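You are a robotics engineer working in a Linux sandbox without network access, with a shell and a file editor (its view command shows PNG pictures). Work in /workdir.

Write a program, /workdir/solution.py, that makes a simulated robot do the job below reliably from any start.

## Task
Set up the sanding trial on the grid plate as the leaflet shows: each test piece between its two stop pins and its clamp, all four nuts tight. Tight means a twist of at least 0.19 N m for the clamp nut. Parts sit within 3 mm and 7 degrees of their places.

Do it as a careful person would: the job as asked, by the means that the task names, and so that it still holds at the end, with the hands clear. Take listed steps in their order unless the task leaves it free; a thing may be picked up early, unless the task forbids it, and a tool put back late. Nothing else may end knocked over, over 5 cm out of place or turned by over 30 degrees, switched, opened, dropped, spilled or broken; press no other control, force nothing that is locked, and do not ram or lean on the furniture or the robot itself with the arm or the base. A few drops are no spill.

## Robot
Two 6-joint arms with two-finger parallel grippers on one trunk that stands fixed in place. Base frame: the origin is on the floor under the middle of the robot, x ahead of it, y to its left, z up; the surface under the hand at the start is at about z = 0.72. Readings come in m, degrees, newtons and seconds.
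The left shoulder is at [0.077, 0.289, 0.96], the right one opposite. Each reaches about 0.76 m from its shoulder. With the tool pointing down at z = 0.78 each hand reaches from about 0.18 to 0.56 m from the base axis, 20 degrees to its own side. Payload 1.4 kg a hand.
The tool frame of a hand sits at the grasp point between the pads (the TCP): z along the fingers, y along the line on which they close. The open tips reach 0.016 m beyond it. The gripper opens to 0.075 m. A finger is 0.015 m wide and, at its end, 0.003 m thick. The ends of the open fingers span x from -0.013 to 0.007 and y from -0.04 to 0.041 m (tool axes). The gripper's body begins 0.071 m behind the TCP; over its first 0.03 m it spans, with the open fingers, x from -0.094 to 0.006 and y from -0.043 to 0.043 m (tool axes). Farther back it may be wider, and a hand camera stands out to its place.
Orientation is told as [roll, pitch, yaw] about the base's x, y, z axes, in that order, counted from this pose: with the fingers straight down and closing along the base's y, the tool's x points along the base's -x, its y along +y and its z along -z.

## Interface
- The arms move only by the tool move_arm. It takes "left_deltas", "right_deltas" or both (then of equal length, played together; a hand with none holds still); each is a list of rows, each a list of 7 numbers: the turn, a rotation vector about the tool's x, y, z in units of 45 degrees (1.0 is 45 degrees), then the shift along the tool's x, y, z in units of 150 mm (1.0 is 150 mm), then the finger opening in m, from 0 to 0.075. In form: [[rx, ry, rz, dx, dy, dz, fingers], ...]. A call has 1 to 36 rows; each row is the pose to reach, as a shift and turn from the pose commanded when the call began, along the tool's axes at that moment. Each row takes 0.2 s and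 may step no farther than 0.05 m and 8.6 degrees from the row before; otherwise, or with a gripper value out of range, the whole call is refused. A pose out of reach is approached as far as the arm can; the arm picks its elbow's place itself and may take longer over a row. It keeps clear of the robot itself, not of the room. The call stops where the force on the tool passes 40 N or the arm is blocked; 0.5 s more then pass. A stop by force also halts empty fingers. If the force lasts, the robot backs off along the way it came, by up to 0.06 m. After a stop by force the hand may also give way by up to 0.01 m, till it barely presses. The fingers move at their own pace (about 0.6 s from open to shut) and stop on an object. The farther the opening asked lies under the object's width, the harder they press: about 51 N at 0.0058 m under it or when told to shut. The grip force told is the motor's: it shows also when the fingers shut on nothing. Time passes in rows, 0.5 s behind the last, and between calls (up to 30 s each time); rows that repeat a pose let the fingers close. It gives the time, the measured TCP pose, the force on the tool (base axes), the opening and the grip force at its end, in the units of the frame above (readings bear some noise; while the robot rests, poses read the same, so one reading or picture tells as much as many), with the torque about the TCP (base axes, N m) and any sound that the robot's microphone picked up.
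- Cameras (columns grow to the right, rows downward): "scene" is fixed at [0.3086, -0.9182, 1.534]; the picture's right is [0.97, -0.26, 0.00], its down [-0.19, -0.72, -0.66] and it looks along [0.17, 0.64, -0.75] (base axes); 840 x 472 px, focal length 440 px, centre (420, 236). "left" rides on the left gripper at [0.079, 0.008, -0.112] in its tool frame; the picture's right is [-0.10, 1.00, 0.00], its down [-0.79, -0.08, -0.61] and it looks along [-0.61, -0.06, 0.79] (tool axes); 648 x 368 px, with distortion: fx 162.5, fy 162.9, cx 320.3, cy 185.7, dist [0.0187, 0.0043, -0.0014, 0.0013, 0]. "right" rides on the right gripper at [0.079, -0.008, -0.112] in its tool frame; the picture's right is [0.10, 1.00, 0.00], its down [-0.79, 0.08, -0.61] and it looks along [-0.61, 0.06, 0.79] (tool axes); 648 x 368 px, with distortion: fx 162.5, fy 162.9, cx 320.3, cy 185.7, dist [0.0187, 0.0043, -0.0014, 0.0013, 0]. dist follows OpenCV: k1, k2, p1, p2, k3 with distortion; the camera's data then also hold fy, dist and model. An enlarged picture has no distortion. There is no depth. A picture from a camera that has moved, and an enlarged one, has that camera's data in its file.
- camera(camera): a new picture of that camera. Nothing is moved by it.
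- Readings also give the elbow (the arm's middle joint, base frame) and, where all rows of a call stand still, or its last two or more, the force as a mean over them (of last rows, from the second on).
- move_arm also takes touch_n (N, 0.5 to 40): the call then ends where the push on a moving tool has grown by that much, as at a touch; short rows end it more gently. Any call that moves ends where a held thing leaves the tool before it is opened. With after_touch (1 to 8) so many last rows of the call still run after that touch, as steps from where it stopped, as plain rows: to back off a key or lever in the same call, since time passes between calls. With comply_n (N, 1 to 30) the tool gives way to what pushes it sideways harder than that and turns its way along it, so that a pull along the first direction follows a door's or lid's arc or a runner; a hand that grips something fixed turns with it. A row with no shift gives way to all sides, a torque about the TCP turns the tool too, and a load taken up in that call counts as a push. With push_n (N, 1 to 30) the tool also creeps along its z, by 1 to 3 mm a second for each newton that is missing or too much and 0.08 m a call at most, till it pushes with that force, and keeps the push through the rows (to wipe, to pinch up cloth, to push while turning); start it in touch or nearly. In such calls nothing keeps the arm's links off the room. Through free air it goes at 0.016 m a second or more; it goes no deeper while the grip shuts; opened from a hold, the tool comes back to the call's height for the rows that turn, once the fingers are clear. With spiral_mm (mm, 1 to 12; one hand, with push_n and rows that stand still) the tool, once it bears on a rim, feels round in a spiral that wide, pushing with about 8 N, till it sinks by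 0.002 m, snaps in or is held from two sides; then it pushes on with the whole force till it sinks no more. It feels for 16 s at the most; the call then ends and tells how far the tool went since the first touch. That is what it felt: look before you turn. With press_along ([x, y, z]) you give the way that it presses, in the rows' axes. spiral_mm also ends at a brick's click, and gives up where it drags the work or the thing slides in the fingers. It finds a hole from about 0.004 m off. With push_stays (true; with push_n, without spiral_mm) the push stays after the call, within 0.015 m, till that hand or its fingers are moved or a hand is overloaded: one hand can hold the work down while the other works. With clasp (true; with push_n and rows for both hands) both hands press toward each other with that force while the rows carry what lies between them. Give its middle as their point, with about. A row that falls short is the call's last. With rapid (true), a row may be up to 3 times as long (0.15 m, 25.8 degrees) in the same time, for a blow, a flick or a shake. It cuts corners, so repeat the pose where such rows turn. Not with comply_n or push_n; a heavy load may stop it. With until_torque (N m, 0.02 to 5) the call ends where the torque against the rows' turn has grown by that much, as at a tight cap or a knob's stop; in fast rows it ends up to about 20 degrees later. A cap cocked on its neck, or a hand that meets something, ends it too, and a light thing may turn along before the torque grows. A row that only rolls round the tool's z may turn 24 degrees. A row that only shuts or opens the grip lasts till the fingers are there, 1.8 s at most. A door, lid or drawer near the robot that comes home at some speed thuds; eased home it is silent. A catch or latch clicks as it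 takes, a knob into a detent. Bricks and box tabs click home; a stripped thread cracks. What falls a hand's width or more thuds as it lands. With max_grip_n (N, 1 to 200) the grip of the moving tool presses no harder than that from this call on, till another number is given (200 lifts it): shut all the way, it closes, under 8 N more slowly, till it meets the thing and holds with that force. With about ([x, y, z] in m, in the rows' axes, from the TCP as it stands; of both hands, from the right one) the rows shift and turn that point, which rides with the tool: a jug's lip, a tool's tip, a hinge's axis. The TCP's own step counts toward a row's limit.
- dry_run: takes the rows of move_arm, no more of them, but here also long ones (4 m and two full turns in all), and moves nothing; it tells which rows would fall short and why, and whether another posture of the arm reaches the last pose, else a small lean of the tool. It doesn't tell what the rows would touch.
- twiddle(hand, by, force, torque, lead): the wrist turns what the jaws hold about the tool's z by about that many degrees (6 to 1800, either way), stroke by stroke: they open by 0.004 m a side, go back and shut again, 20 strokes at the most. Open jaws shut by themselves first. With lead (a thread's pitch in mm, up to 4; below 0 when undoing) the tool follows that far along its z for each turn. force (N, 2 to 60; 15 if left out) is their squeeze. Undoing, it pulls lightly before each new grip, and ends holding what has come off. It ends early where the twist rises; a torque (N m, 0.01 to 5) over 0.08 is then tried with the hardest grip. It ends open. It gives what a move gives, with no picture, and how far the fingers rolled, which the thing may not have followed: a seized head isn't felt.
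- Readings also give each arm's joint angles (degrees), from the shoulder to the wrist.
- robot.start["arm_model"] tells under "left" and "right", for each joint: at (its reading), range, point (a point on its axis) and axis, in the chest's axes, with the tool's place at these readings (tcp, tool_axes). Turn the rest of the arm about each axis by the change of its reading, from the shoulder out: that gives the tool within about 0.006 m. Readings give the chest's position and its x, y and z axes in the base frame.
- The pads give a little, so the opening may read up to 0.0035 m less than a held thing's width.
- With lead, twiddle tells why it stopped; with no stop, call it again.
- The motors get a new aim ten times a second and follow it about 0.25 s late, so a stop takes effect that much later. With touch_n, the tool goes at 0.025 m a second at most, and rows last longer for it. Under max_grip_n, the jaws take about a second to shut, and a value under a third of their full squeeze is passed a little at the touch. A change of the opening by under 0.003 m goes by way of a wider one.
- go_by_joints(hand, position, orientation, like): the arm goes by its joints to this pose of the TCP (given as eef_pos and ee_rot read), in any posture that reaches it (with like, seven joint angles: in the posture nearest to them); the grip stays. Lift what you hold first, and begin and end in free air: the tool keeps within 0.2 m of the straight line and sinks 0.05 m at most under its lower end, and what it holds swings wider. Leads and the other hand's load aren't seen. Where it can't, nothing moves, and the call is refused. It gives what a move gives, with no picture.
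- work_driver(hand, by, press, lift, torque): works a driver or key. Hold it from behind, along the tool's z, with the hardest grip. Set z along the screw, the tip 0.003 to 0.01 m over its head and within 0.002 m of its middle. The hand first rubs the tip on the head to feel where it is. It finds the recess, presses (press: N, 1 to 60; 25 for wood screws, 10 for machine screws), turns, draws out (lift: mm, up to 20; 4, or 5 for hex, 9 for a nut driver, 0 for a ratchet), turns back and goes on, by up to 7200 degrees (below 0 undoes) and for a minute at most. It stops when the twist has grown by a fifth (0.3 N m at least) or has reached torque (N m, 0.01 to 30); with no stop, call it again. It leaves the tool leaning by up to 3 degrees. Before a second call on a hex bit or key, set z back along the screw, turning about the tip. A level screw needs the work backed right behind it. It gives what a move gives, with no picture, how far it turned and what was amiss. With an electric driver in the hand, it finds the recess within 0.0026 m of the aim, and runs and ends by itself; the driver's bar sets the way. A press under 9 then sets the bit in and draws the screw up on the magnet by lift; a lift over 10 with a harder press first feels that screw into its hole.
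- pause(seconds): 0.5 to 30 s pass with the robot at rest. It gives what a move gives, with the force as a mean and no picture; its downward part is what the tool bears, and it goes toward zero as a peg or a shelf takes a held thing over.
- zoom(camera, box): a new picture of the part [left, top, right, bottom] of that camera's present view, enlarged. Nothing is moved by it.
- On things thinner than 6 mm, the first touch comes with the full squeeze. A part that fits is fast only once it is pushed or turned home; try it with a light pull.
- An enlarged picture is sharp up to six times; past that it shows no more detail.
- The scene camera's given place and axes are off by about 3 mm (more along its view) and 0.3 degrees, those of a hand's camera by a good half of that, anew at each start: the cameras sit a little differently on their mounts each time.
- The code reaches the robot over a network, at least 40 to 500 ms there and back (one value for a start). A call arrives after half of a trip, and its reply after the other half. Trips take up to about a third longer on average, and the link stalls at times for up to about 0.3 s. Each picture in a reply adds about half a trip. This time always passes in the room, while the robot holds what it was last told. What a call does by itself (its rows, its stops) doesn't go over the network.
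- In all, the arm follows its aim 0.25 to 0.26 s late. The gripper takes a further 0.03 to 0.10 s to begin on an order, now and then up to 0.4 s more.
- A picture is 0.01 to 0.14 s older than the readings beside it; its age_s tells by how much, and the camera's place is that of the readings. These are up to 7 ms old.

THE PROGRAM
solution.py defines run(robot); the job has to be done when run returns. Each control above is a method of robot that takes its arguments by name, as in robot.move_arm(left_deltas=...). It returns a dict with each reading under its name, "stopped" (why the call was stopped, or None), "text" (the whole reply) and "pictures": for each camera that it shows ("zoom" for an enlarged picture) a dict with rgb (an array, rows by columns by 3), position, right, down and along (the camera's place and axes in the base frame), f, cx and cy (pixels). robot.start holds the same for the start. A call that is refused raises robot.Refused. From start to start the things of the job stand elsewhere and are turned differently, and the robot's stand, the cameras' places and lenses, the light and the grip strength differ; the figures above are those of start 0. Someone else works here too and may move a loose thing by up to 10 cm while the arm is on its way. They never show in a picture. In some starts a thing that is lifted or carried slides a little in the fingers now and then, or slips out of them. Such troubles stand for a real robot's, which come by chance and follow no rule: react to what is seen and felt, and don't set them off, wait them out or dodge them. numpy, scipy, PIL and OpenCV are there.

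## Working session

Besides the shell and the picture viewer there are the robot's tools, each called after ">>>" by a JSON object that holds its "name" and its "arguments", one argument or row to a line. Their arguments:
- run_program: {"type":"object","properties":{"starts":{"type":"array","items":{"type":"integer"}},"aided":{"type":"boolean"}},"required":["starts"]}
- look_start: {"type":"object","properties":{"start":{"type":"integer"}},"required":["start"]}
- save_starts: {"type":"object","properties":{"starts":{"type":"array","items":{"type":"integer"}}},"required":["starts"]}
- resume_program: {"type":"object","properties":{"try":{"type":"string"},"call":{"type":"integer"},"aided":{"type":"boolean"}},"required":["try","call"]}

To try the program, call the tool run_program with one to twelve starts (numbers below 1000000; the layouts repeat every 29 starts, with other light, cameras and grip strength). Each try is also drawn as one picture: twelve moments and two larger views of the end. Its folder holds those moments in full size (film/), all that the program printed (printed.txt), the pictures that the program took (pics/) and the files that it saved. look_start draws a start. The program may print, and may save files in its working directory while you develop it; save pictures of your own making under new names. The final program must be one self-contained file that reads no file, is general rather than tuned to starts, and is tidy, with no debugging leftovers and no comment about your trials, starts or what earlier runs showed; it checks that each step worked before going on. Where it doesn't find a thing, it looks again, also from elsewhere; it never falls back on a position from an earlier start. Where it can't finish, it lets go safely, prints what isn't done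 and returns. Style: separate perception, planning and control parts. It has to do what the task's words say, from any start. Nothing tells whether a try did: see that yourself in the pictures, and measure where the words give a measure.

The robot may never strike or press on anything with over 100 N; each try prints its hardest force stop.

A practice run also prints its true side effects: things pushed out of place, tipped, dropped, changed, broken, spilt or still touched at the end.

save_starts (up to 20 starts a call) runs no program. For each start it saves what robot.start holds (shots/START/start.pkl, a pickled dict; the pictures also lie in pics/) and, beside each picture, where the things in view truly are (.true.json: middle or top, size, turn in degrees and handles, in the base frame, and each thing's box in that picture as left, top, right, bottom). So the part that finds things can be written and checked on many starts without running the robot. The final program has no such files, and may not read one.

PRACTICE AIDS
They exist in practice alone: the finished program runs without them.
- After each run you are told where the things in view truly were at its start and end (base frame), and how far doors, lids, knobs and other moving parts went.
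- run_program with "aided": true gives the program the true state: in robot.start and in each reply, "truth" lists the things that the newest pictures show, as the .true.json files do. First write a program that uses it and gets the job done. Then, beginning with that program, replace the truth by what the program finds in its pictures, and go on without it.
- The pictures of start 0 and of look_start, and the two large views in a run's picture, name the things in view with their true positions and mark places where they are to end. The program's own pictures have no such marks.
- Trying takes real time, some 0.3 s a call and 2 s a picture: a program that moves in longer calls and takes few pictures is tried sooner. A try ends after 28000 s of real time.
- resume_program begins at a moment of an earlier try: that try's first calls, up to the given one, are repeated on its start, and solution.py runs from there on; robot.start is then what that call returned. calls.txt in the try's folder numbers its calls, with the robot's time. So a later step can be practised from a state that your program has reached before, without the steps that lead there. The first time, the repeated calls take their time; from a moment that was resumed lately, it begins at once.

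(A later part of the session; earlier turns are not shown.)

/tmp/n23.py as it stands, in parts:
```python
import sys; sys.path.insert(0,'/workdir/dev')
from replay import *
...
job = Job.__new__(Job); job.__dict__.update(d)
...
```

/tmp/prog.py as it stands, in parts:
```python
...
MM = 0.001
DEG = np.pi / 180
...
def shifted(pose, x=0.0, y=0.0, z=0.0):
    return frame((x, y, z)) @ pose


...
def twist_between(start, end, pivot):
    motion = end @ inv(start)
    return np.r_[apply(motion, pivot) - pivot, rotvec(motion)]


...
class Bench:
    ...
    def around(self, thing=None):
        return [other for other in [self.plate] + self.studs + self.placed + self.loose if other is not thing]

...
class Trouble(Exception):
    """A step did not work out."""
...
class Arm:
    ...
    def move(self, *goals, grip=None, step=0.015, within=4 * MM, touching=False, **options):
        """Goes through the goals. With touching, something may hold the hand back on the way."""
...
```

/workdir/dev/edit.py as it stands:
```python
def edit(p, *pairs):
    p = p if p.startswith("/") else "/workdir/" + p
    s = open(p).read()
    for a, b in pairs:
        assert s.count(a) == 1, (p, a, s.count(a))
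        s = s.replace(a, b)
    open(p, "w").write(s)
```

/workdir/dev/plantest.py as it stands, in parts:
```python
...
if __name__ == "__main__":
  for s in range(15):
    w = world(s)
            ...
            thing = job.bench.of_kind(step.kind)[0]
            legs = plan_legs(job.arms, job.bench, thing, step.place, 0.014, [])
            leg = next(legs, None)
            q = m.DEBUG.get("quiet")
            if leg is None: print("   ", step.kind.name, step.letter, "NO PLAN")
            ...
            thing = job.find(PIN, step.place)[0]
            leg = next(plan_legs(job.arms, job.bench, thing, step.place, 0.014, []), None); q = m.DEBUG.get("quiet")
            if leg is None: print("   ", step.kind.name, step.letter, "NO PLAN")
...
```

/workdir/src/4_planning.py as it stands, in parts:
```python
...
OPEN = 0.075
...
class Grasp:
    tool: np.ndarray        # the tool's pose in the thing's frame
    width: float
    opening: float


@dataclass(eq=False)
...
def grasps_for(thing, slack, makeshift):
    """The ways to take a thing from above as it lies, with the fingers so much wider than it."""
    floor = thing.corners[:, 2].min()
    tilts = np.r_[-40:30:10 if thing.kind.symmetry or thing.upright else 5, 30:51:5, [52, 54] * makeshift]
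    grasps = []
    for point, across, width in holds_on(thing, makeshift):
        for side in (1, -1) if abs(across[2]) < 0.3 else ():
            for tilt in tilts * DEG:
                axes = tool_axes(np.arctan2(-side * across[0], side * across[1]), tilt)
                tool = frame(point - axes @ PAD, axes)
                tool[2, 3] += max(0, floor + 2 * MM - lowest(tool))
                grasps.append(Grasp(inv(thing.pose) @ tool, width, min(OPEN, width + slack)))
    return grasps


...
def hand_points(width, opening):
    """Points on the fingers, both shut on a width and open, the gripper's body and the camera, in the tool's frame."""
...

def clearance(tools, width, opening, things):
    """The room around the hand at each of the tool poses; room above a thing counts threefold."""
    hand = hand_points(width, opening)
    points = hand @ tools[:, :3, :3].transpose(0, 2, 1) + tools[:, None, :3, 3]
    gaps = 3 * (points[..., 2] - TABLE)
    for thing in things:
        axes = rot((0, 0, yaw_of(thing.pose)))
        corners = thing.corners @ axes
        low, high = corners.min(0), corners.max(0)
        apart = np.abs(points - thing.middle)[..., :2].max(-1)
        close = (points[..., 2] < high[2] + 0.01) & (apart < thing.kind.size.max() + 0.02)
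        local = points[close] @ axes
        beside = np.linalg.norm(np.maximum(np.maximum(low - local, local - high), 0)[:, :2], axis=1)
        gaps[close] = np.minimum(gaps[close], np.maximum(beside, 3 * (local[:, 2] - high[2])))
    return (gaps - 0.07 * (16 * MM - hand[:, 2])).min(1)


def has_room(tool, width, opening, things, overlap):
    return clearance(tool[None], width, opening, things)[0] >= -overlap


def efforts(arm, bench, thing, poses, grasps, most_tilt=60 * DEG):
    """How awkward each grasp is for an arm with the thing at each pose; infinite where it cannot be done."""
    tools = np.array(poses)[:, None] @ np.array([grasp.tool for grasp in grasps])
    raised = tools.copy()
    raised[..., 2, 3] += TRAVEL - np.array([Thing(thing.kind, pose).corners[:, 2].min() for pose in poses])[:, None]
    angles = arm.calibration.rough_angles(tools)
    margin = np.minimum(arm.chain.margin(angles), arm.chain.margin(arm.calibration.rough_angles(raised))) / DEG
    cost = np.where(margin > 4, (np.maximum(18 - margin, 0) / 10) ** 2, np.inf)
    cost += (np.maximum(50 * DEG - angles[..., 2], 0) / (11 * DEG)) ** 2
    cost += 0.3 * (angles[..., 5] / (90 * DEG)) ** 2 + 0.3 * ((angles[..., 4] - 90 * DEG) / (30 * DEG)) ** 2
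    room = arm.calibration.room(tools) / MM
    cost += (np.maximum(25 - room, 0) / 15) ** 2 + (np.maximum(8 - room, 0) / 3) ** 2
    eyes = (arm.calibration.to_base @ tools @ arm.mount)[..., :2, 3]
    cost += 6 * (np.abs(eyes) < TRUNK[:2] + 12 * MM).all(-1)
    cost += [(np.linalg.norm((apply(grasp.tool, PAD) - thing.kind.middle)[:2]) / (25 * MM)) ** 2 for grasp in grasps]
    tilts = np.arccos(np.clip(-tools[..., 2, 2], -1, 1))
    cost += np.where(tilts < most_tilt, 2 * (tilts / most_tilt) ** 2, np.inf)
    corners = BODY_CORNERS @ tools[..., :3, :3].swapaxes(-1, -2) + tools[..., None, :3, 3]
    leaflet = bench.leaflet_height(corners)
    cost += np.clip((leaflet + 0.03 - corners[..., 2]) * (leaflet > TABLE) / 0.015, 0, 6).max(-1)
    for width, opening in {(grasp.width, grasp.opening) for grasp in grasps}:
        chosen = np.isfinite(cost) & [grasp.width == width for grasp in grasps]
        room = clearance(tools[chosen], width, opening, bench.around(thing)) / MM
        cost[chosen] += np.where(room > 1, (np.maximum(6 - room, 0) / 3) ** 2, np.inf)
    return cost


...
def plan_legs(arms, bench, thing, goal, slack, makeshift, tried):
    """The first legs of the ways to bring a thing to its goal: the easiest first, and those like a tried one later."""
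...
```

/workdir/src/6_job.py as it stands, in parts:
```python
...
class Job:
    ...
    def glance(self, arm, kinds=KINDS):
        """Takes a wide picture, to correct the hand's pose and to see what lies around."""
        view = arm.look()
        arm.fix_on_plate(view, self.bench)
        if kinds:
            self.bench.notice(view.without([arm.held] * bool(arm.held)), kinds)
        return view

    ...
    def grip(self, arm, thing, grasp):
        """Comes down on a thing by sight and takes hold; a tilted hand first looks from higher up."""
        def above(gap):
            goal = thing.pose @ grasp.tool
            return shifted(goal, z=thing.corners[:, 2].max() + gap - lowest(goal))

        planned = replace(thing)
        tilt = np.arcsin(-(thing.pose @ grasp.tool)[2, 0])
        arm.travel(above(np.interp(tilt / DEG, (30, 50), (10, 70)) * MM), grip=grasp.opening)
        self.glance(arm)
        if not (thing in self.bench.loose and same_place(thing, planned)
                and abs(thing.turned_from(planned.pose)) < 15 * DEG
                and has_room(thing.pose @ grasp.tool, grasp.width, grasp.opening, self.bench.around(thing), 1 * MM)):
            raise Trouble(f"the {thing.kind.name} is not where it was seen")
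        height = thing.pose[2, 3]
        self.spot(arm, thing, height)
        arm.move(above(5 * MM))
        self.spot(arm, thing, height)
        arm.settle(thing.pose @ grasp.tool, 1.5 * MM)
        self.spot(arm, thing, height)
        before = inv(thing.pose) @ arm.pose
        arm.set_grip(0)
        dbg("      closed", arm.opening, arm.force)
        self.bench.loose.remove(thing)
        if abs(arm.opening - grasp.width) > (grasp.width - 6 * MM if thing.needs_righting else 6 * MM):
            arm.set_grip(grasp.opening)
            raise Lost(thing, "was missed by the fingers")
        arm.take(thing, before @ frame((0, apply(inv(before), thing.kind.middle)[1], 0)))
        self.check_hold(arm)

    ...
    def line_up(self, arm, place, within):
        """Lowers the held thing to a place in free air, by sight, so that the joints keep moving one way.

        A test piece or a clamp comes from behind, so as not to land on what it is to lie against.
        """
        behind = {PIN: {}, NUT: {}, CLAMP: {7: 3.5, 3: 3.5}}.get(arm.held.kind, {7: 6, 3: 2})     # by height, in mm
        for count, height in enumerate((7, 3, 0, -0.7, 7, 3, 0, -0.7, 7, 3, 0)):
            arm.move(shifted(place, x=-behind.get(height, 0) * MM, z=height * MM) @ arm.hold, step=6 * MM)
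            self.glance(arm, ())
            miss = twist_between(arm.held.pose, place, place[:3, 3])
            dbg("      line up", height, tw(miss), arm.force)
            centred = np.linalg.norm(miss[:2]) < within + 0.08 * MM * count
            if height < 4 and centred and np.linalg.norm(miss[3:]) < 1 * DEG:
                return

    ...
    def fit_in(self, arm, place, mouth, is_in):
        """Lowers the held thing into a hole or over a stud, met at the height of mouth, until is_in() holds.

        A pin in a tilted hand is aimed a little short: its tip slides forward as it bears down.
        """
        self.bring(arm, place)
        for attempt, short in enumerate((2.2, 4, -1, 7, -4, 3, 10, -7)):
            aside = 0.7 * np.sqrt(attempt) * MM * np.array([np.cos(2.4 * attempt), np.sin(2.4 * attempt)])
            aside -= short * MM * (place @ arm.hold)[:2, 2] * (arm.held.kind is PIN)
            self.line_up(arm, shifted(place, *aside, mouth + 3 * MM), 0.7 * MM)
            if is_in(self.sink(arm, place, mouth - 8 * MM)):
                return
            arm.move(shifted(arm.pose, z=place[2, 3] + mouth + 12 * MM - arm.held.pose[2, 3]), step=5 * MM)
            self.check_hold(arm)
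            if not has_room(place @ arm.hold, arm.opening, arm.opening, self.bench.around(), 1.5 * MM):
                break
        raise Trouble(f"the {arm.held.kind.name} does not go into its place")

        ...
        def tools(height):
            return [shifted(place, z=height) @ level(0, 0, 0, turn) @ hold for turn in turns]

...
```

View /workdir/shots/24/pics/000_scene.png

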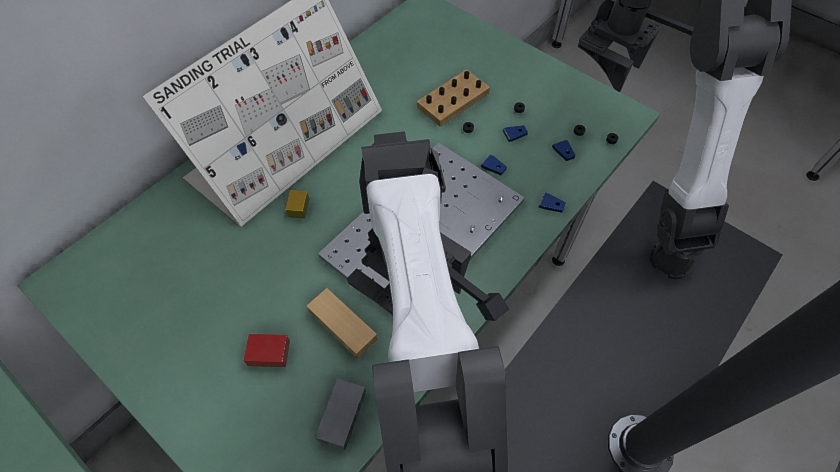

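```bash
cd /workdir; cat > /tmp/e5.py <<'EOF'
import sys; sys.path.insert(0,'/workdir/dev')
from edit import edit
edit("src/4_planning.py",
('''    width: float
    opening: float
''', '''    width: float
    opening: float
    sway: float = 4 * DEG   # how far the hand may lean about its fingertips and still has to clear everything
'''),
('''min(OPEN, width + slack)))''', '''min(OPEN, width + slack), (2 if makeshift else 4) * DEG))'''),
('''def clearance(tools, width, opening, things):''', '''def clearance(tools, grasp, things):'''),
('''    hand = hand_points(width, opening)
''', '''    hand = hand_points(grasp.width, grasp.opening)
'''),
('''(gaps - 0.07 * (16''', '''(gaps - grasp.sway * (16'''),
('''def has_room(tool, width, opening, things, overlap):
    return clearance(tool[None], width, opening, things)[0] >= -overlap
''', '''def has_room(pose, grasp, things, overlap):
    return clearance((pose @ grasp.tool)[None], grasp, things)[0] >= -overlap
'''),
('''    for width, opening in {(grasp.width, grasp.opening) for grasp in grasps}:
        chosen = np.isfinite(cost) & [grasp.width == width for grasp in grasps]
        room = clearance(tools[chosen], width, opening, bench.around(thing)) / MM
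''', '''    for width, sample in {grasp.width: grasp for grasp in grasps}.items():
        chosen = np.isfinite(cost) & [grasp.width == width for grasp in grasps]
        room = clearance(tools[chosen], sample, bench.around(thing)) / MM
'''),
)
edit("src/6_job.py",
('''has_room(thing.pose @ grasp.tool, grasp.width, grasp.opening, self.bench.around(thing), 1 * MM)''', '''has_room(thing.pose, grasp, self.bench.around(thing), 1 * MM)'''),
('''has_room(place @ arm.hold, arm.opening, arm.opening, self.bench.around(), 1.5 * MM)''', '''has_room(place, Grasp(arm.hold, arm.opening, arm.opening), self.bench.around(), 1.5 * MM)'''),
('''            arm.move(shifted(place, x=-behind.get(height, 0) * MM, z=height * MM) @ arm.hold, step=6 * MM)
            self.glance(arm, ())
            miss = twist_between(arm.held.pose, place, place[:3, 3])
''', '''            aim = shifted(place, x=-behind.get(height, 0) * MM, z=height * MM)
            arm.move(aim @ arm.hold, step=6 * MM)
            if np.linalg.norm((arm.held.pose - aim)[:3, 3]) > 9 * MM:
                raise Trouble(f"something holds the {arm.side} hand back")
            self.glance(arm, ())
            miss = twist_between(arm.held.pose, place, place[:3, 3])
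'''),
)
edit("dev/plantest.py", ("job.bench, thing, step.place, 0.014, [])\n", "job.bench, thing, step.place, 0.014, False, [])\n"),
 ("leg = next(legs, None)\n", "leg = next(legs, None) or next(plan_legs(job.arms, job.bench, thing, step.place, 0.014, True, []), None)\n"),
 ("job.bench, thing, step.place, 0.014, []), None); q", "job.bench, thing, step.place, 0.014, False, []), None); q"),
 ("for s in range(15):", "for s in [int(a) for a in sys.argv[1:] if a.isdigit()]:"))
EOF
python3 /tmp/e5.py; python3 /tmp/n23.py 24 | grep -v "^    [a-z]"; time python3 dev/plantest.py 13 21 22 25 27 | cut -c1-200
```

```text
right plate [ 465.22 -153.62  726.68    0.      1.4    -0.1 ] [ 465.43 -148.9   736.16    0.      1.4    -0.1 ] shoulder [-0.41 -0.15  0.18] 2.3080335487687086e-05
left plate [ 442.54 -162.91  737.27   -0.3     0.6    -1.4 ] [ 456.   -151.06  740.59   -0.3     0.6    -1.4 ] shoulder [-0.4   0.45  0.18] 5.8035519322885594e-05
thing brass test piece [236.57 129.77 -15.98   0.     0.    35.1 ] False True False
    False 0.014 0.0 s
    False 0.007 0.0 s
True 0.014       leg right [-160.   180.   -16.    -0.     0.    65.1] cost 11.6 tilts [52, 52] yaws 35 65 width 50 64 [21.16 81.77 38.3  10.95 79.17 -5.21] [-12.96   0.    21.84]
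True 0.014       leg right [-40.  260.  -16.   -0.    0.   35.1] cost 11.8 tilts [52, 52] yaws 35 35 width 50 64 [21.16 81.77 38.3  10.95 79.17 -5.21] [-12.96   0.    21.84]
True 0.014       leg right [-40.  260.  -16.   -0.    0.   65.1] cost 11.8 tilts [52, 52] yaws 35 65 width 50 64 [21.16 81.77 38.3  10.95 79.17 -5.21] [-12.96   0.    21.84]
True 0.014       leg right [200.   20.  -16.   -0.    0.   35.1] cost 12.0 tilts [52, 52] yaws 35 35 width 50 64 [21.16 81.77 38.3  10.95 79.17 -5.21] [-12.96   0.    21.84]
    True 0.014 0.8 s
True 0.007       leg right [-160.   180.   -16.    -0.     0.    65.1] cost 11.6 tilts [52, 52] yaws 35 65 width 50 57 [21.16 81.77 38.3  10.95 79.17 -5.21] [-12.96   0.    21.84]
True 0.007       leg right [-40.  260.  -16.   -0.    0.   35.1] cost 11.8 tilts [52, 52] yaws 35 35 width 50 57 [21.16 81.77 38.3  10.95 79.17 -5.21] [-12.96   0.    21.84]
True 0.007       leg right [-40.  260.  -16.   -0.    0.   65.1] cost 11.8 tilts [52, 52] yaws 35 65 width 50 57 [21.16 81.77 38.3  10.95 79.17 -5.21] [-12.96   0.    21.84]
True 0.007       leg right [ 20.  240.  -16.   -0.    0.   35.1] cost 11.9 tilts [52, 52] yaws 35 35 width 50 57 [21.16 81.77 38.3  10.95 79.17 -5.21] [-12.96   0.    21.84]
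    True 0.007 0.8 s
13 plate [ 316. -158.  736.    0.    0.    0.]
#0 0s    knows beech test piece [274. 110. 734.   0.   0.  22.] 1.0
#0 0s    knows stop pin [ 457. -422.  743.    0.    0.    0.] 1.0
#0 0s    knows stop pin [ 439. -458.  743.    0.    0.    0.] 1.0
#0 0s    knows clamp [ 190. -423.  725.    0.    0.  -16.] 1.0
#0 0s    knows primed test piece [304. 258. 734.   0.   0.  -2.] 1.0
#0 0s    knows stop pin [ 422. -493.  743.    0.    0.    0.] 1.0
#0 0s    knows stop pin [ 404. -529.  743.    0.    0.    0.] 1.0
#0 0s    knows clamp [ 183. -527.  725.    0.    0.   -4.] 1.0
#0 0s    knows brass test piece [484.  30. 734.   0.   0.  25.] 1.0
#0 0s    knows stop pin [ 493. -440.  743.    0.    0.    0.] 1.0
#0 0s    knows stop pin [ 475. -476.  743.    0.    0.    0.] 1.0
#0 0s    knows clamp [ 324. -392.  725.    0.    0.    5.] 1.0
#0 0s    knows lacquered test piece [ 498.  199.  734.   -0.   -0. -110.] 1.0
#0 0s    knows stop pin [ 457. -511.  743.    0.    0.    0.] 1.0
#0 0s    knows stop pin [ 439. -547.  743.    0.    0.    0.] 1.0
#0 0s    knows clamp [ 260. -499.  725.    0.    0.   14.] 1.0
#0 0s    knows beech test piece [274. 110. 734.   0.   0.  22.] 1.0
#0 0s    knows stop pin [ 457. -422.  743.    0.    0.    0.] 1.0
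#0 0s    knows stop pin [ 439. -458.  743.    0.    0.    0.] 1.0
#0 0s    knows clamp [ 190. -423.  725.    0.    0.  -16.] 1.0
#0 0s    knows primed test piece [304. 258. 734.   0.   0.  -2.] 1.0
#0 0s    knows stop pin [ 422. -493.  743.    0.    0.    0.] 1.0
#0 0s    knows stop pin [ 404. -529.  743.    0.    0.    0.] 1.0
#0 0s    knows clamp [ 183. -527.  725.    0.    0.   -4.] 1.0
#0 0s    knows brass test piece [484.  30. 734.   0.   0.  25.] 1.0
#0 0s    knows stop pin [ 493. -440.  743.    0.    0.    0.] 1.0
#0 0s    knows stop pin [ 475. -476.  743.    0.    0.    0.] 1.0
#0 0s    knows clamp [ 324. -392.  725.    0.    0.    5.] 1.0
#0 0s    knows lacquered test piece [ 498.  199.  734.   -0.   -0. -110.] 1.0
#0 0s    knows stop pin [ 457. -511.  743.    0.    0.    0.] 1.0
#0 0s    knows stop pin [ 439. -547.  743.    0.    0.    0.] 1.0
#0 0s    knows clamp [ 260. -499.  725.    0.    0.   14.] 1.0
#0 0s    knows beech test piece [274. 110. 734.   0.   0.  22.] 1.0
#0 0s    knows stop pin [ 439. -458.  743.    0.    0.    0.] 1.0
#0 0s    knows clamp [ 190. -423.  725.    0.    0.  -16.] 1.0
#0 0s    knows primed test piece [304. 258. 734.   0.   0.  -2.] 1.0
#0 0s    knows stop pin [ 422. -493.  743.    0.    0.    0.] 1.0
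#0 0s    knows stop pin [ 404. -529.  743.    0.    0.    0.] 1.0
#0 0s    knows clamp [ 183. -527.  725.    0.    0.   -4.] 1.0
#0 0s    knows brass test piece [484.  30. 734.   0.   0.  25.] 1.0
#0 0s    knows stop pin [ 493. -440.  743.    0.    0.    0.] 1.0
#0 0s    knows stop pin [ 475. -476.  743.    0.    0.    0.] 1.0
#0 0s    knows clamp [ 324. -392.  725.    0.    0.    5.] 1.0
#0 0s    knows lacquered test piece [ 498.  199.  734.   -0.   -0. -110.] 1.0
#0 0s    knows stop pin [ 457. -511.  743.    0.    0.    0.] 1.0
#0 0s    knows stop pin [ 439. -547.  743.    0.    0.    0.] 1.0
#0 0s    knows clamp [ 260. -499.  725.    0.    0.   14.] 1.0
#0 0s    knows beech test piece [274. 110. 734.   0.   0.  22.] 1.0
#0 0s    knows stop pin [ 439. -458.  743.    0.    0.    0.] 1.0
#0 0s    knows clamp [ 190. -423.  725.    0.    0.  -16.] 1.0
#0 0s    knows primed test piece [304. 258. 734.   0.   0.  -2.] 1.0
#0 0s    knows stop pin [ 422. -493.  743.    0.    0.    0.] 1.0
#0 0s    knows stop pin [ 404. -529.  743.    0.    0.    0.] 1.0
#0 0s    knows clamp [ 183. -527.  725.    0.    0.   -4.] 1.0
#0 0s    knows brass test piece [484.  30. 734.   0.   0.  25.] 1.0
#0 0s    knows stop pin [ 493. -440.  743.    0.    0.    0.] 1.0
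#0 0s    knows stop pin [ 475. -476.  743.    0.    0.    0.] 1.0
#0 0s    knows clamp [ 324. -392.  725.    0.    0.    5.] 1.0
#0 0s    knows lacquered test piece [ 498.  199.  734.   -0.   -0. -110.] 1.0
#0 0s    knows stop pin [ 457. -511.  743.    0.    0.    0.] 1.0
#0 0s    knows stop pin [ 439. -547.  743.    0.    0.    0.] 1.0
#0 0s    knows clamp [ 260. -499.  725.    0.    0.   14.] 1.0
#0 0s    knows beech test piece [274. 110. 734.   0.   0.  22.] 1.0
#0 0s    knows clamp [ 190. -423.  725.    0.    0.  -16.] 1.0
#0 0s    knows primed test piece [304. 258. 734.   0.   0.  -2.] 1.0
#0 0s    knows stop pin [ 422. -493.  743.    0.    0.    0.] 1.0
#0 0s    knows stop pin [ 404. -529.  743.    0.    0.    0.] 1.0
#0 0s    knows clamp [ 183. -527.  725.    0.    0.   -4.] 1.0
#0 0s    knows brass test piece [484.  30. 734.   0.   0.  25.] 1.0
#0 0s    knows stop pin [ 493. -440.  743.    0.    0.    0.] 1.0
#0 0s    knows stop pin [ 475. -476.  743.    0.    0.    0.] 1.0
#0 0s    knows clamp [ 324. -392.  725.    0.    0.    5.] 1.0
#0 0s    knows lacquered test piece [ 498.  199.  734.   -0.   -0. -110.] 1.0
#0 0s    knows stop pin [ 457. -511.  743.    0.    0.    0.] 1.0
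#0 0s    knows stop pin [ 439. -547.  743.    0.    0.    0.] 1.0
#0 0s    knows clamp [ 260. -499.  725.    0.    0.   14.] 1.0
#0 0s    knows beech test piece [274. 110. 734.   0.   0.  22.] 1.0
#0 0s    knows clamp [ 190. -423.  725.    0.    0.  -16.] 1.0
#0 0s    knows primed test piece [304. 258. 734.   0.   0.  -2.] 1.0
#0 0s    knows stop pin [ 422. -493.  743.    0.    0.    0.] 1.0
#0 0s    knows stop pin [ 404. -529.  743.    0.    0.    0.] 1.0
#0 0s    knows clamp [ 183. -527.  725.    0.    0.   -4.] 1.0
#0 0s    knows brass test piece [484.  30. 734.   0.   0.  25.] 1.0
#0 0s    knows stop pin [ 493. -440.  743.    0.    0.    0.] 1.0
#0 0s    knows stop pin [ 475. -476.  743.    0.    0.    0.] 1.0
#0 0s    knows clamp [ 324. -392.  725.    0.    0.    5.] 1.0
#0 0s    knows lacquered test piece [ 498.  199.  734.   -0.   -0. -110.] 1.0
#0 0s    knows stop pin [ 457. -511.  743.    0.    0.    0.] 1.0
#0 0s    knows stop pin [ 439. -547.  743.    0.    0.    0.] 1.0
#0 0s    knows clamp [ 260. -499.  725.    0.    0.   14.] 1.0
#0 0s    knows beech test piece [274. 110. 734.   0.   0.  22.] 1.0
#0 0s    knows clamp [ 190. -423.  725.    0.    0.  -16.] 1.0
#0 0s    knows primed test piece [304. 258. 734.   0.   0.  -2.] 1.0
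#0 0s    knows stop pin [ 404. -529.  743.    0.    0.    0.] 1.0
#0 0s    knows clamp [ 183. -527.  725.    0.    0.   -4.] 1.0
#0 0s    knows brass test piece [484.  30. 734.   0.   0.  25.] 1.0
#0 0s    knows stop pin [ 493. -440.  743.    0.    0.    0.] 1.0
#0 0s    knows stop pin [ 475. -476.  743.    0.    0.    0.] 1.0
#0 0s    knows clamp [ 324. -392.  725.    0.    0.    5.] 1.0
#0 0s    knows lacquered test piece [ 498.  199.  734.   -0.   -0. -110.] 1.0
#0 0s    knows stop pin [ 457. -511.  743.    0.    0.    0.] 1.0
#0 0s    knows stop pin [ 439. -547.  743.    0.    0.    0.] 1.0
#0 0s    knows clamp [ 260. -499.  725.    0.    0.   14.] 1.0
#0 0s    knows beech test piece [274. 110. 734.   0.   0.  22.] 1.0
#0 0s    knows clamp [ 190. -423.  725.    0.    0.  -16.] 1.0
#0 0s    knows primed test piece [304. 258. 734.   0.   0.  -2.] 1.0
#0 0s    knows stop pin [ 404. -529.  743.    0.    0.    0.] 1.0
#0 0s    knows clamp [ 183. -527.  725.    0.    0.   -4.] 1.0
#0 0s    knows brass test piece [484.  30. 734.   0.   0.  25.] 1.0
#0 0s    knows stop pin [ 493. -440.  743.    0.    0.    0.] 1.0
#0 0s    knows stop pin [ 475. -476.  743.    0.    0.    0.] 1.0
#0 0s    knows clamp [ 324. -392.  725.    0.    0.    5.] 1.0
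#0 0s    knows lacquered test piece [ 498.  199.  734.   -0.   -0. -110.] 1.0
#0 0s    knows stop pin [ 457. -511.  743.    0.    0.    0.] 1.0
#0 0s    knows stop pin [ 439. -547.  743.    0.    0.    0.] 1.0
#0 0s    knows clamp [ 260. -499.  725.    0.    0.   14.] 1.0
#0 0s    knows beech test piece [274. 110. 734.   0.   0.  22.] 1.0
#0 0s    knows clamp [ 190. -423.  725.    0.    0.  -16.] 1.0
#0 0s    knows primed test piece [304. 258. 734.   0.   0.  -2.] 1.0
#0 0s    knows clamp [ 183. -527.  725.    0.    0.   -4.] 1.0
#0 0s    knows brass test piece [484.  30. 734.   0.   0.  25.] 1.0
#0 0s    knows stop pin [ 493. -440.  743.    0.    0.    0.] 1.0
#0 0s    knows stop pin [ 475. -476.  743.    0.    0.    0.] 1.0
#0 0s    knows clamp [ 324. -392.  725.    0.    0.    5.] 1.0
#0 0s    knows lacquered test piece [ 498.  199.  734.   -0.   -0. -110.] 1.0
#0 0s    knows stop pin [ 457. -511.  743.    0.    0.    0.] 1.0
#0 0s    knows stop pin [ 439. -547.  743.    0.    0.    0.] 1.0
#0 0s    knows clamp [ 260. -499.  725.    0.    0.   14.] 1.0
#0 0s    knows beech test piece [274. 110. 734.   0.   0.  22.] 1.0
#0 0s    knows clamp [ 190. -423.  725.    0.    0.  -16.] 1.0
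#0 0s    knows primed test piece [304. 258. 734.   0.   0.  -2.] 1.0
#0 0s    knows clamp [ 183. -527.  725.    0.    0.   -4.] 1.0
#0 0s    knows brass test piece [484.  30. 734.   0.   0.  25.] 1.0
#0 0s    knows stop pin [ 493. -440.  743.    0.    0.    0.] 1.0
#0 0s    knows stop pin [ 475. -476.  743.    0.    0.    0.] 1.0
#0 0s    knows clamp [ 324. -392.  725.    0.    0.    5.] 1.0
#0 0s    knows lacquered test piece [ 498.  199.  734.   -0.   -0. -110.] 1.0
#0 0s    knows stop pin [ 457. -511.  743.    0.    0.    0.] 1.0
#0 0s    knows stop pin [ 439. -547.  743.    0.    0.    0.] 1.0
#0 0s    knows clamp [ 260. -499.  725.    0.    0.   14.] 1.0
#0 0s    knows beech test piece [274. 110. 734.   0.   0.  22.] 1.0
#0 0s    knows clamp [ 190. -423.  725.    0.    0.  -16.] 1.0
#0 0s    knows primed test piece [304. 258. 734.   0.   0.  -2.] 1.0
#0 0s    knows clamp [ 183. -527.  725.    0.    0.   -4.] 1.0
#0 0s    knows brass test piece [484.  30. 734.   0.   0.  25.] 1.0
#0 0s    knows stop pin [ 475. -476.  743.    0.    0.    0.] 1.0
#0 0s    knows clamp [ 324. -392.  725.    0.    0.    5.] 1.0
#0 0s    knows lacquered test piece [ 498.  199.  734.   -0.   -0. -110.] 1.0
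#0 0s    knows stop pin [ 457. -511.  743.    0.    0.    0.] 1.0
#0 0s    knows stop pin [ 439. -547.  743.    0.    0.    0.] 1.0
#0 0s    knows clamp [ 260. -499.  725.    0.    0.   14.] 1.0
#0 0s    knows beech test piece [274. 110. 734.   0.   0.  22.] 1.0
#0 0s    knows clamp [ 190. -423.  725.    0.    0.  -16.] 1.0
#0 0s    knows primed test piece [304. 258. 734.   0.   0.  -2.] 1.0
#0 0s    knows clamp [ 183. -527.  725.    0.    0.   -4.] 1.0
#0 0s    knows brass test piece [484.  30. 734.   0.   0.  25.] 1.0
#0 0s    knows stop pin [ 475. -476.  743.    0.    0.    0.] 1.0
#0 0s    knows clamp [ 324. -392.  725.    0.    0.    5.] 1.0
#0 0s    knows lacquered test piece [ 498.  199.  734.   -0.   -0. -110.] 1.0
#0 0s    knows stop pin [ 457. -511.  743.    0.    0.    0.] 1.0
#0 0s    knows stop pin [ 439. -547.  743.    0.    0.    0.] 1.0
#0 0s    knows clamp [ 260. -499.  725.    0.    0.   14.] 1.0
#0 0s    knows beech test piece [274. 110. 734.   0.   0.  22.] 1.0
#0 0s    knows clamp [ 190. -423.  725.    0.    0.  -16.] 1.0
#0 0s    knows primed test piece [304. 258. 734.   0.   0.  -2.] 1.0
#0 0s    knows clamp [ 183. -527.  725.    0.    0.   -4.] 1.0
#0 0s    knows brass test piece [484.  30. 734.   0.   0.  25.] 1.0
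#0 0s    knows clamp [ 324. -392.  725.    0.    0.    5.] 1.0
#0 0s    knows lacquered test piece [ 498.  199.  734.   -0.   -0. -110.] 1.0
#0 0s    knows stop pin [ 457. -511.  743.    0.    0.    0.] 1.0
#0 0s    knows stop pin [ 439. -547.  743.    0.    0.    0.] 1.0
#0 0s    knows clamp [ 260. -499.  725.    0.    0.   14.] 1.0
#0 0s    knows beech test piece [274. 110. 734.   0.   0.  22.] 1.0
#0 0s    knows clamp [ 190. -423.  725.    0.    0.  -16.] 1.0
#0 0s    knows primed test piece [304. 258. 734.   0.   0.  -2.] 1.0
#0 0s    knows clamp [ 183. -527.  725.    0.    0.   -4.] 1.0
#0 0s    knows brass test piece [484.  30. 734.   0.   0.  25.] 1.0
#0 0s    knows clamp [ 324. -392.  725.    0.    0.    5.] 1.0
#0 0s    knows lacquered test piece [ 498.  199.  734.   -0.   -0. -110.] 1.0
#0 0s    knows stop pin [ 457. -511.  743.    0.    0.    0.] 1.0
#0 0s    knows stop pin [ 439. -547.  743.    0.    0.    0.] 1.0
#0 0s    knows clamp [ 260. -499.  725.    0.    0.   14.] 1.0
#0 0s    knows beech test piece [274. 110. 734.   0.   0.  22.] 1.0
#0 0s    knows clamp [ 190. -423.  725.    0.    0.  -16.] 1.0
#0 0s    knows primed test piece [304. 258. 734.   0.   0.  -2.] 1.0
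#0 0s    knows clamp [ 183. -527.  725.    0.    0.   -4.] 1.0
#0 0s    knows brass test piece [484.  30. 734.   0.   0.  25.] 1.0
#0 0s    knows clamp [ 324. -392.  725.    0.    0.    5.] 1.0
#0 0s    knows lacquered test piece [ 498.  199.  734.   -0.   -0. -110.] 1.0
#0 0s    knows stop pin [ 439. -547.  743.    0.    0.    0.] 1.0
#0 0s    knows clamp [ 260. -499.  725.    0.    0.   14.] 1.0
#0 0s    knows beech test piece [274. 110. 734.   0.   0.  22.] 1.0
#0 0s    knows clamp [ 190. -423.  725.    0.    0.  -16.] 1.0
#0 0s    knows primed test piece [304. 258. 734.   0.   0.  -2.] 1.0
#0 0s    knows clamp [ 183. -527.  725.    0.    0.   -4.] 1.0
#0 0s    knows brass test piece [484.  30. 734.   0.   0.  25.] 1.0
< truncated lines 213-814 >
...iece [549. -20. 734.   0.   0.  -6.] 1.0
#0 0s    knows clamp [ 299. -506.  725.    0.    0.  -14.] 1.0
#0 0s    knows lacquered test piece [ 397.  115.  734.   -0.   -0. -141.] 1.0
#0 0s    knows stop pin [ 473. -644.  743.    0.    0.    0.] 1.0
#0 0s    knows clamp [ 265. -573.  725.   -0.   -0. -172.] 1.0
#0 0s    knows beech test piece [218.   9. 734.   0.   0. -17.] 1.0
#0 0s    knows clamp [ 193. -483.  725.    0.    0.  -15.] 1.0
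#0 0s    knows primed test piece [218. 114. 734.   0.   0.   7.] 1.0
#0 0s    knows clamp [ 191. -577.  725.    0.    0.   25.] 1.0
#0 0s    knows brass test piece [549. -20. 734.   0.   0.  -6.] 1.0
#0 0s    knows clamp [ 299. -506.  725.    0.    0.  -14.] 1.0
#0 0s    knows lacquered test piece [ 397.  115.  734.   -0.   -0. -141.] 1.0
#0 0s    knows stop pin [ 473. -644.  743.    0.    0.    0.] 1.0
#0 0s    knows clamp [ 265. -573.  725.   -0.   -0. -172.] 1.0
    clamp A right [-128.85 -240.    -16.      0.      0.      0.  ] cost 6.0 tilts [-20, -20] yaws -105 -90 width 49 63
    nut A [('right', -10, 170)]    nut B [('right', -10, 170)]    nut C [('right', -10, 180)]    nut D [('right', -10, 170)]
27 plate [ 472. -254.  736.    0.    0.    0.]
#0 0s    knows beech test piece [385.   6. 734.   0.   0. 167.] 1.0
#0 0s    knows stop pin [ 678. -500.  743.    0.    0.    0.] 1.0
#0 0s    knows stop pin [ 676. -540.  743.    0.    0.    0.] 1.0
#0 0s    knows clamp [ 304. -470.  725.    0.    0.    2.] 1.0
#0 0s    knows primed test piece [332. 117. 734.   0.   0.  19.] 1.0
#0 0s    knows stop pin [ 674. -579.  743.    0.    0.    0.] 1.0
#0 0s    knows stop pin [ 672. -619.  743.    0.    0.    0.] 1.0
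#0 0s    knows clamp [ 333. -582.  725.    0.    0.  -17.] 1.0
#0 0s    knows brass test piece [ 690.    3.  734.   -0.   -0. -164.] 1.0
#0 0s    knows stop pin [ 718. -502.  743.    0.    0.    0.] 1.0
#0 0s    knows stop pin [ 716. -542.  743.    0.    0.    0.] 1.0
#0 0s    knows clamp [ 455. -520.  725.    0.    0.   -4.] 1.0
#0 0s    knows lacquered test piece [442. 141. 734.   0.   0.  -9.] 1.0
#0 0s    knows stop pin [ 714. -582.  743.    0.    0.    0.] 1.0
#0 0s    knows stop pin [ 712. -622.  743.    0.    0.    0.] 1.0
#0 0s    knows clamp [ 424. -585.  725.    0.    0.    0.] 1.0
#0 0s    knows beech test piece [385.   6. 734.   0.   0. 167.] 1.0
#0 0s    knows stop pin [ 678. -500.  743.    0.    0.    0.] 1.0
#0 0s    knows stop pin [ 676. -540.  743.    0.    0.    0.] 1.0
#0 0s    knows clamp [ 304. -470.  725.    0.    0.    2.] 1.0
#0 0s    knows primed test piece [332. 117. 734.   0.   0.  19.] 1.0
#0 0s    knows stop pin [ 674. -579.  743.    0.    0.    0.] 1.0
#0 0s    knows stop pin [ 672. -619.  743.    0.    0.    0.] 1.0
#0 0s    knows clamp [ 333. -582.  725.    0.    0.  -17.] 1.0
#0 0s    knows brass test piece [ 690.    3.  734.   -0.   -0. -164.] 1.0
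#0 0s    knows stop pin [ 718. -502.  743.    0.    0.    0.] 1.0
#0 0s    knows stop pin [ 716. -542.  743.    0.    0.    0.] 1.0
#0 0s    knows clamp [ 455. -520.  725.    0.    0.   -4.] 1.0
#0 0s    knows lacquered test piece [442. 141. 734.   0.   0.  -9.] 1.0
#0 0s    knows stop pin [ 714. -582.  743.    0.    0.    0.] 1.0
#0 0s    knows stop pin [ 712. -622.  743.    0.    0.    0.] 1.0
#0 0s    knows clamp [ 424. -585.  725.    0.    0.    0.] 1.0
#0 0s    knows beech test piece [385.   6. 734.   0.   0. 167.] 1.0
#0 0s    knows stop pin [ 676. -540.  743.    0.    0.    0.] 1.0
#0 0s    knows clamp [ 304. -470.  725.    0.    0.    2.] 1.0
#0 0s    knows primed test piece [332. 117. 734.   0.   0.  19.] 1.0
#0 0s    knows stop pin [ 674. -579.  743.    0.    0.    0.] 1.0
#0 0s    knows stop pin [ 672. -619.  743.    0.    0.    0.] 1.0
#0 0s    knows clamp [ 333. -582.  725.    0.    0.  -17.] 1.0
#0 0s    knows brass test piece [ 690.    3.  734.   -0.   -0. -164.] 1.0
#0 0s    knows stop pin [ 718. -502.  743.    0.    0.    0.] 1.0
#0 0s    knows stop pin [ 716. -542.  743.    0.    0.    0.] 1.0
#0 0s    knows clamp [ 455. -520.  725.    0.    0.   -4.] 1.0
#0 0s    knows lacquered test piece [442. 141. 734.   0.   0.  -9.] 1.0
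#0 0s    knows stop pin [ 714. -582.  743.    0.    0.    0.] 1.0
#0 0s    knows stop pin [ 712. -622.  743.    0.    0.    0.] 1.0
#0 0s    knows clamp [ 424. -585.  725.    0.    0.    0.] 1.0
#0 0s    knows beech test piece [385.   6. 734.   0.   0. 167.] 1.0
#0 0s    knows stop pin [ 676. -540.  743.    0.    0.    0.] 1.0
#0 0s    knows clamp [ 304. -470.  725.    0.    0.    2.] 1.0
#0 0s    knows primed test piece [332. 117. 734.   0.   0.  19.] 1.0
#0 0s    knows stop pin [ 674. -579.  743.    0.    0.    0.] 1.0
#0 0s    knows stop pin [ 672. -619.  743.    0.    0.    0.] 1.0
#0 0s    knows clamp [ 333. -582.  725.    0.    0.  -17.] 1.0
#0 0s    knows brass test piece [ 690.    3.  734.   -0.   -0. -164.] 1.0
#0 0s    knows stop pin [ 718. -502.  743.    0.    0.    0.] 1.0
#0 0s    knows stop pin [ 716. -542.  743.    0.    0.    0.] 1.0
#0 0s    knows clamp [ 455. -520.  725.    0.    0.   -4.] 1.0
#0 0s    knows lacquered test piece [442. 141. 734.   0.   0.  -9.] 1.0
#0 0s    knows stop pin [ 714. -582.  743.    0.    0.    0.] 1.0
#0 0s    knows stop pin [ 712. -622.  743.    0.    0.    0.] 1.0
#0 0s    knows clamp [ 424. -585.  725.    0.    0.    0.] 1.0
#0 0s    knows beech test piece [385.   6. 734.   0.   0. 167.] 1.0
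#0 0s    knows clamp [ 304. -470.  725.    0.    0.    2.] 1.0
#0 0s    knows primed test piece [332. 117. 734.   0.   0.  19.] 1.0
#0 0s    knows stop pin [ 674. -579.  743.    0.    0.    0.] 1.0
#0 0s    knows stop pin [ 672. -619.  743.    0.    0.    0.] 1.0
#0 0s    knows clamp [ 333. -582.  725.    0.    0.  -17.] 1.0
#0 0s    knows brass test piece [ 690.    3.  734.   -0.   -0. -164.] 1.0
#0 0s    knows stop pin [ 718. -502.  743.    0.    0.    0.] 1.0
#0 0s    knows stop pin [ 716. -542.  743.    0.    0.    0.] 1.0
#0 0s    knows clamp [ 455. -520.  725.    0.    0.   -4.] 1.0
#0 0s    knows lacquered test piece [442. 141. 734.   0.   0.  -9.] 1.0
#0 0s    knows stop pin [ 714. -582.  743.    0.    0.    0.] 1.0
#0 0s    knows stop pin [ 712. -622.  743.    0.    0.    0.] 1.0
#0 0s    knows clamp [ 424. -585.  725.    0.    0.    0.] 1.0
#0 0s    knows beech test piece [385.   6. 734.   0.   0. 167.] 1.0
#0 0s    knows clamp [ 304. -470.  725.    0.    0.    2.] 1.0
#0 0s    knows primed test piece [332. 117. 734.   0.   0.  19.] 1.0
#0 0s    knows stop pin [ 674. -579.  743.    0.    0.    0.] 1.0
#0 0s    knows stop pin [ 672. -619.  743.    0.    0.    0.] 1.0
#0 0s    knows clamp [ 333. -582.  725.    0.    0.  -17.] 1.0
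#0 0s    knows brass test piece [ 690.    3.  734.   -0.   -0. -164.] 1.0
#0 0s    knows stop pin [ 718. -502.  743.    0.    0.    0.] 1.0
#0 0s    knows stop pin [ 716. -542.  743.    0.    0.    0.] 1.0
#0 0s    knows clamp [ 455. -520.  725.    0.    0.   -4.] 1.0
#0 0s    knows lacquered test piece [442. 141. 734.   0.   0.  -9.] 1.0
#0 0s    knows stop pin [ 714. -582.  743.    0.    0.    0.] 1.0
#0 0s    knows stop pin [ 712. -622.  743.    0.    0.    0.] 1.0
#0 0s    knows clamp [ 424. -585.  725.    0.    0.    0.] 1.0
    stop pin B right final cost 4.1 tilts [50, 50] yaws -15 -15 width 13 27
#0 0s    knows beech test piece [385.   6. 734.   0.   0. 167.] 1.0
#0 0s    knows clamp [ 304. -470.  725.    0.    0.    2.] 1.0
#0 0s    knows primed test piece [332. 117. 734.   0.   0.  19.] 1.0
#0 0s    knows stop pin [ 674. -579.  743.    0.    0.    0.] 1.0
#0 0s    knows stop pin [ 672. -619.  743.    0.    0.    0.] 1.0
#0 0s    knows clamp [ 333. -582.  725.    0.    0.  -17.] 1.0
#0 0s    knows brass test piece [ 690.    3.  734.   -0.   -0. -164.] 1.0
#0 0s    knows stop pin [ 716. -542.  743.    0.    0.    0.] 1.0
#0 0s    knows clamp [ 455. -520.  725.    0.    0.   -4.] 1.0
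#0 0s    knows lacquered test piece [442. 141. 734.   0.   0.  -9.] 1.0
#0 0s    knows stop pin [ 714. -582.  743.    0.    0.    0.] 1.0
#0 0s    knows stop pin [ 712. -622.  743.    0.    0.    0.] 1.0
#0 0s    knows clamp [ 424. -585.  725.    0.    0.    0.] 1.0
#0 0s    knows beech test piece [385.   6. 734.   0.   0. 167.] 1.0
#0 0s    knows clamp [ 304. -470.  725.    0.    0.    2.] 1.0
#0 0s    knows primed test piece [332. 117. 734.   0.   0.  19.] 1.0
#0 0s    knows stop pin [ 674. -579.  743.    0.    0.    0.] 1.0
#0 0s    knows stop pin [ 672. -619.  743.    0.    0.    0.] 1.0
#0 0s    knows clamp [ 333. -582.  725.    0.    0.  -17.] 1.0
#0 0s    knows brass test piece [ 690.    3.  734.   -0.   -0. -164.] 1.0
#0 0s    knows stop pin [ 716. -542.  743.    0.    0.    0.] 1.0
#0 0s    knows clamp [ 455. -520.  725.    0.    0.   -4.] 1.0
#0 0s    knows lacquered test piece [442. 141. 734.   0.   0.  -9.] 1.0
#0 0s    knows stop pin [ 714. -582.  743.    0.    0.    0.] 1.0
#0 0s    knows stop pin [ 712. -622.  743.    0.    0.    0.] 1.0
#0 0s    knows clamp [ 424. -585.  725.    0.    0.    0.] 1.0
#0 0s    knows beech test piece [385.   6. 734.   0.   0. 167.] 1.0
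#0 0s    knows clamp [ 304. -470.  725.    0.    0.    2.] 1.0
#0 0s    knows primed test piece [332. 117. 734.   0.   0.  19.] 1.0
#0 0s    knows stop pin [ 672. -619.  743.    0.    0.    0.] 1.0
#0 0s    knows clamp [ 333. -582.  725.    0.    0.  -17.] 1.0
#0 0s    knows brass test piece [ 690.    3.  734.   -0.   -0. -164.] 1.0
#0 0s    knows stop pin [ 716. -542.  743.    0.    0.    0.] 1.0
#0 0s    knows clamp [ 455. -520.  725.    0.    0.   -4.] 1.0
#0 0s    knows lacquered test piece [442. 141. 734.   0.   0.  -9.] 1.0
#0 0s    knows stop pin [ 714. -582.  743.    0.    0.    0.] 1.0
#0 0s    knows stop pin [ 712. -622.  743.    0.    0.    0.] 1.0
#0 0s    knows clamp [ 424. -585.  725.    0.    0.    0.] 1.0
#0 0s    knows beech test piece [385.   6. 734.   0.   0. 167.] 1.0
#0 0s    knows clamp [ 304. -470.  725.    0.    0.    2.] 1.0
#0 0s    knows primed test piece [332. 117. 734.   0.   0.  19.] 1.0
#0 0s    knows stop pin [ 672. -619.  743.    0.    0.    0.] 1.0
#0 0s    knows clamp [ 333. -582.  725.    0.    0.  -17.] 1.0
#0 0s    knows brass test piece [ 690.    3.  734.   -0.   -0. -164.] 1.0
#0 0s    knows stop pin [ 716. -542.  743.    0.    0.    0.] 1.0
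#0 0s    knows clamp [ 455. -520.  725.    0.    0.   -4.] 1.0
#0 0s    knows lacquered test piece [442. 141. 734.   0.   0.  -9.] 1.0
#0 0s    knows stop pin [ 714. -582.  743.    0.    0.    0.] 1.0
#0 0s    knows stop pin [ 712. -622.  743.    0.    0.    0.] 1.0
#0 0s    knows clamp [ 424. -585.  725.    0.    0.    0.] 1.0
    stop pin C NO PLAN
#0 0s    knows beech test piece [385.   6. 734.   0.   0. 167.] 1.0
#0 0s    knows clamp [ 304. -470.  725.    0.    0.    2.] 1.0
#0 0s    knows primed test piece [332. 117. 734.   0.   0.  19.] 1.0
#0 0s    knows stop pin [ 672. -619.  743.    0.    0.    0.] 1.0
#0 0s    knows clamp [ 333. -582.  725.    0.    0.  -17.] 1.0
#0 0s    knows brass test piece [ 690.    3.  734.   -0.   -0. -164.] 1.0
#0 0s    knows clamp [ 455. -520.  725.    0.    0.   -4.] 1.0
#0 0s    knows lacquered test piece [442. 141. 734.   0.   0.  -9.] 1.0
#0 0s    knows stop pin [ 714. -582.  743.    0.    0.    0.] 1.0
#0 0s    knows stop pin [ 712. -622.  743.    0.    0.    0.] 1.0
#0 0s    knows clamp [ 424. -585.  725.    0.    0.    0.] 1.0
#0 0s    knows beech test piece [385.   6. 734.   0.   0. 167.] 1.0
#0 0s    knows clamp [ 304. -470.  725.    0.    0.    2.] 1.0
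#0 0s    knows primed test piece [332. 117. 734.   0.   0.  19.] 1.0
#0 0s    knows stop pin [ 672. -619.  743.    0.    0.    0.] 1.0
#0 0s    knows clamp [ 333. -582.  725.    0.    0.  -17.] 1.0
#0 0s    knows brass test piece [ 690.    3.  734.   -0.   -0. -164.] 1.0
#0 0s    knows clamp [ 455. -520.  725.    0.    0.   -4.] 1.0
#0 0s    knows lacquered test piece [442. 141. 734.   0.   0.  -9.] 1.0
#0 0s    knows stop pin [ 714. -582.  743.    0.    0.    0.] 1.0
#0 0s    knows stop pin [ 712. -622.  743.    0.    0.    0.] 1.0
#0 0s    knows clamp [ 424. -585.  725.    0.    0.    0.] 1.0
    stop pin C right final cost 4.4 tilts [50, 50] yaws -30 0 width 13 27
#0 0s    knows beech test piece [385.   6. 734.   0.   0. 167.] 1.0
#0 0s    knows clamp [ 304. -470.  725.    0.    0.    2.] 1.0
#0 0s    knows primed test piece [332. 117. 734.   0.   0.  19.] 1.0
#0 0s    knows clamp [ 333. -582.  725.    0.    0.  -17.] 1.0
#0 0s    knows brass test piece [ 690.    3.  734.   -0.   -0. -164.] 1.0
#0 0s    knows clamp [ 455. -520.  725.    0.    0.   -4.] 1.0
#0 0s    knows lacquered test piece [442. 141. 734.   0.   0.  -9.] 1.0
#0 0s    knows stop pin [ 714. -582.  743.    0.    0.    0.] 1.0
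#0 0s    knows stop pin [ 712. -622.  743.    0.    0.    0.] 1.0
#0 0s    knows clamp [ 424. -585.  725.    0.    0.    0.] 1.0
#0 0s    knows beech test piece [385.   6. 734.   0.   0. 167.] 1.0
#0 0s    knows clamp [ 304. -470.  725.    0.    0.    2.] 1.0
#0 0s    knows primed test piece [332. 117. 734.   0.   0.  19.] 1.0
#0 0s    knows clamp [ 333. -582.  725.    0.    0.  -17.] 1.0
#0 0s    knows brass test piece [ 690.    3.  734.   -0.   -0. -164.] 1.0
#0 0s    knows clamp [ 455. -520.  725.    0.    0.   -4.] 1.0
#0 0s    knows lacquered test piece [442. 141. 734.   0.   0.  -9.] 1.0
#0 0s    knows stop pin [ 714. -582.  743.    0.    0.    0.] 1.0
#0 0s    knows stop pin [ 712. -622.  743.    0.    0.    0.] 1.0
#0 0s    knows clamp [ 424. -585.  725.    0.    0.    0.] 1.0
    stop pin D NO PLAN
#0 0s    knows beech test piece [385.   6. 734.   0.   0. 167.] 1.0
#0 0s    knows clamp [ 304. -470.  725.    0.    0.    2.] 1.0
#0 0s    knows primed test piece [332. 117. 734.   0.   0.  19.] 1.0
#0 0s    knows clamp [ 333. -582.  725.    0.    0.  -17.] 1.0
#0 0s    knows brass test piece [ 690.    3.  734.   -0.   -0. -164.] 1.0
#0 0s    knows clamp [ 455. -520.  725.    0.    0.   -4.] 1.0
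#0 0s    knows lacquered test piece [442. 141. 734.   0.   0.  -9.] 1.0
#0 0s    knows stop pin [ 712. -622.  743.    0.    0.    0.] 1.0
#0 0s    knows clamp [ 424. -585.  725.    0.    0.    0.] 1.0
#0 0s    knows beech test piece [385.   6. 734.   0.   0. 167.] 1.0
#0 0s    knows clamp [ 304. -470.  725.    0.    0.    2.] 1.0
#0 0s    knows primed test piece [332. 117. 734.   0.   0.  19.] 1.0
#0 0s    knows clamp [ 333. -582.  725.    0.    0.  -17.] 1.0
#0 0s    knows brass test piece [ 690.    3.  734.   -0.   -0. -164.] 1.0
#0 0s    knows clamp [ 455. -520.  725.    0.    0.   -4.] 1.0
#0 0s    knows lacquered test piece [442. 141. 734.   0.   0.  -9.] 1.0
#0 0s    knows stop pin [ 712. -622.  743.    0.    0.    0.] 1.0
#0 0s    knows clamp [ 424. -585.  725.    0.    0.    0.] 1.0
    stop pin D NO PLAN
    brass test piece C right [ -60.  240.  -16.   -0.   -0. -134.] cost 7.8 tilts [52, 52] yaws 16 46 width 50 64
    nut A [('right', 0, 235)]    nut B [('right', 0, 235)]    nut C [('right', 0, 235)]    nut D [('right', 0, 235)]
real	0m25.326s
user	0m25.472s
sys	0m0.368s
```

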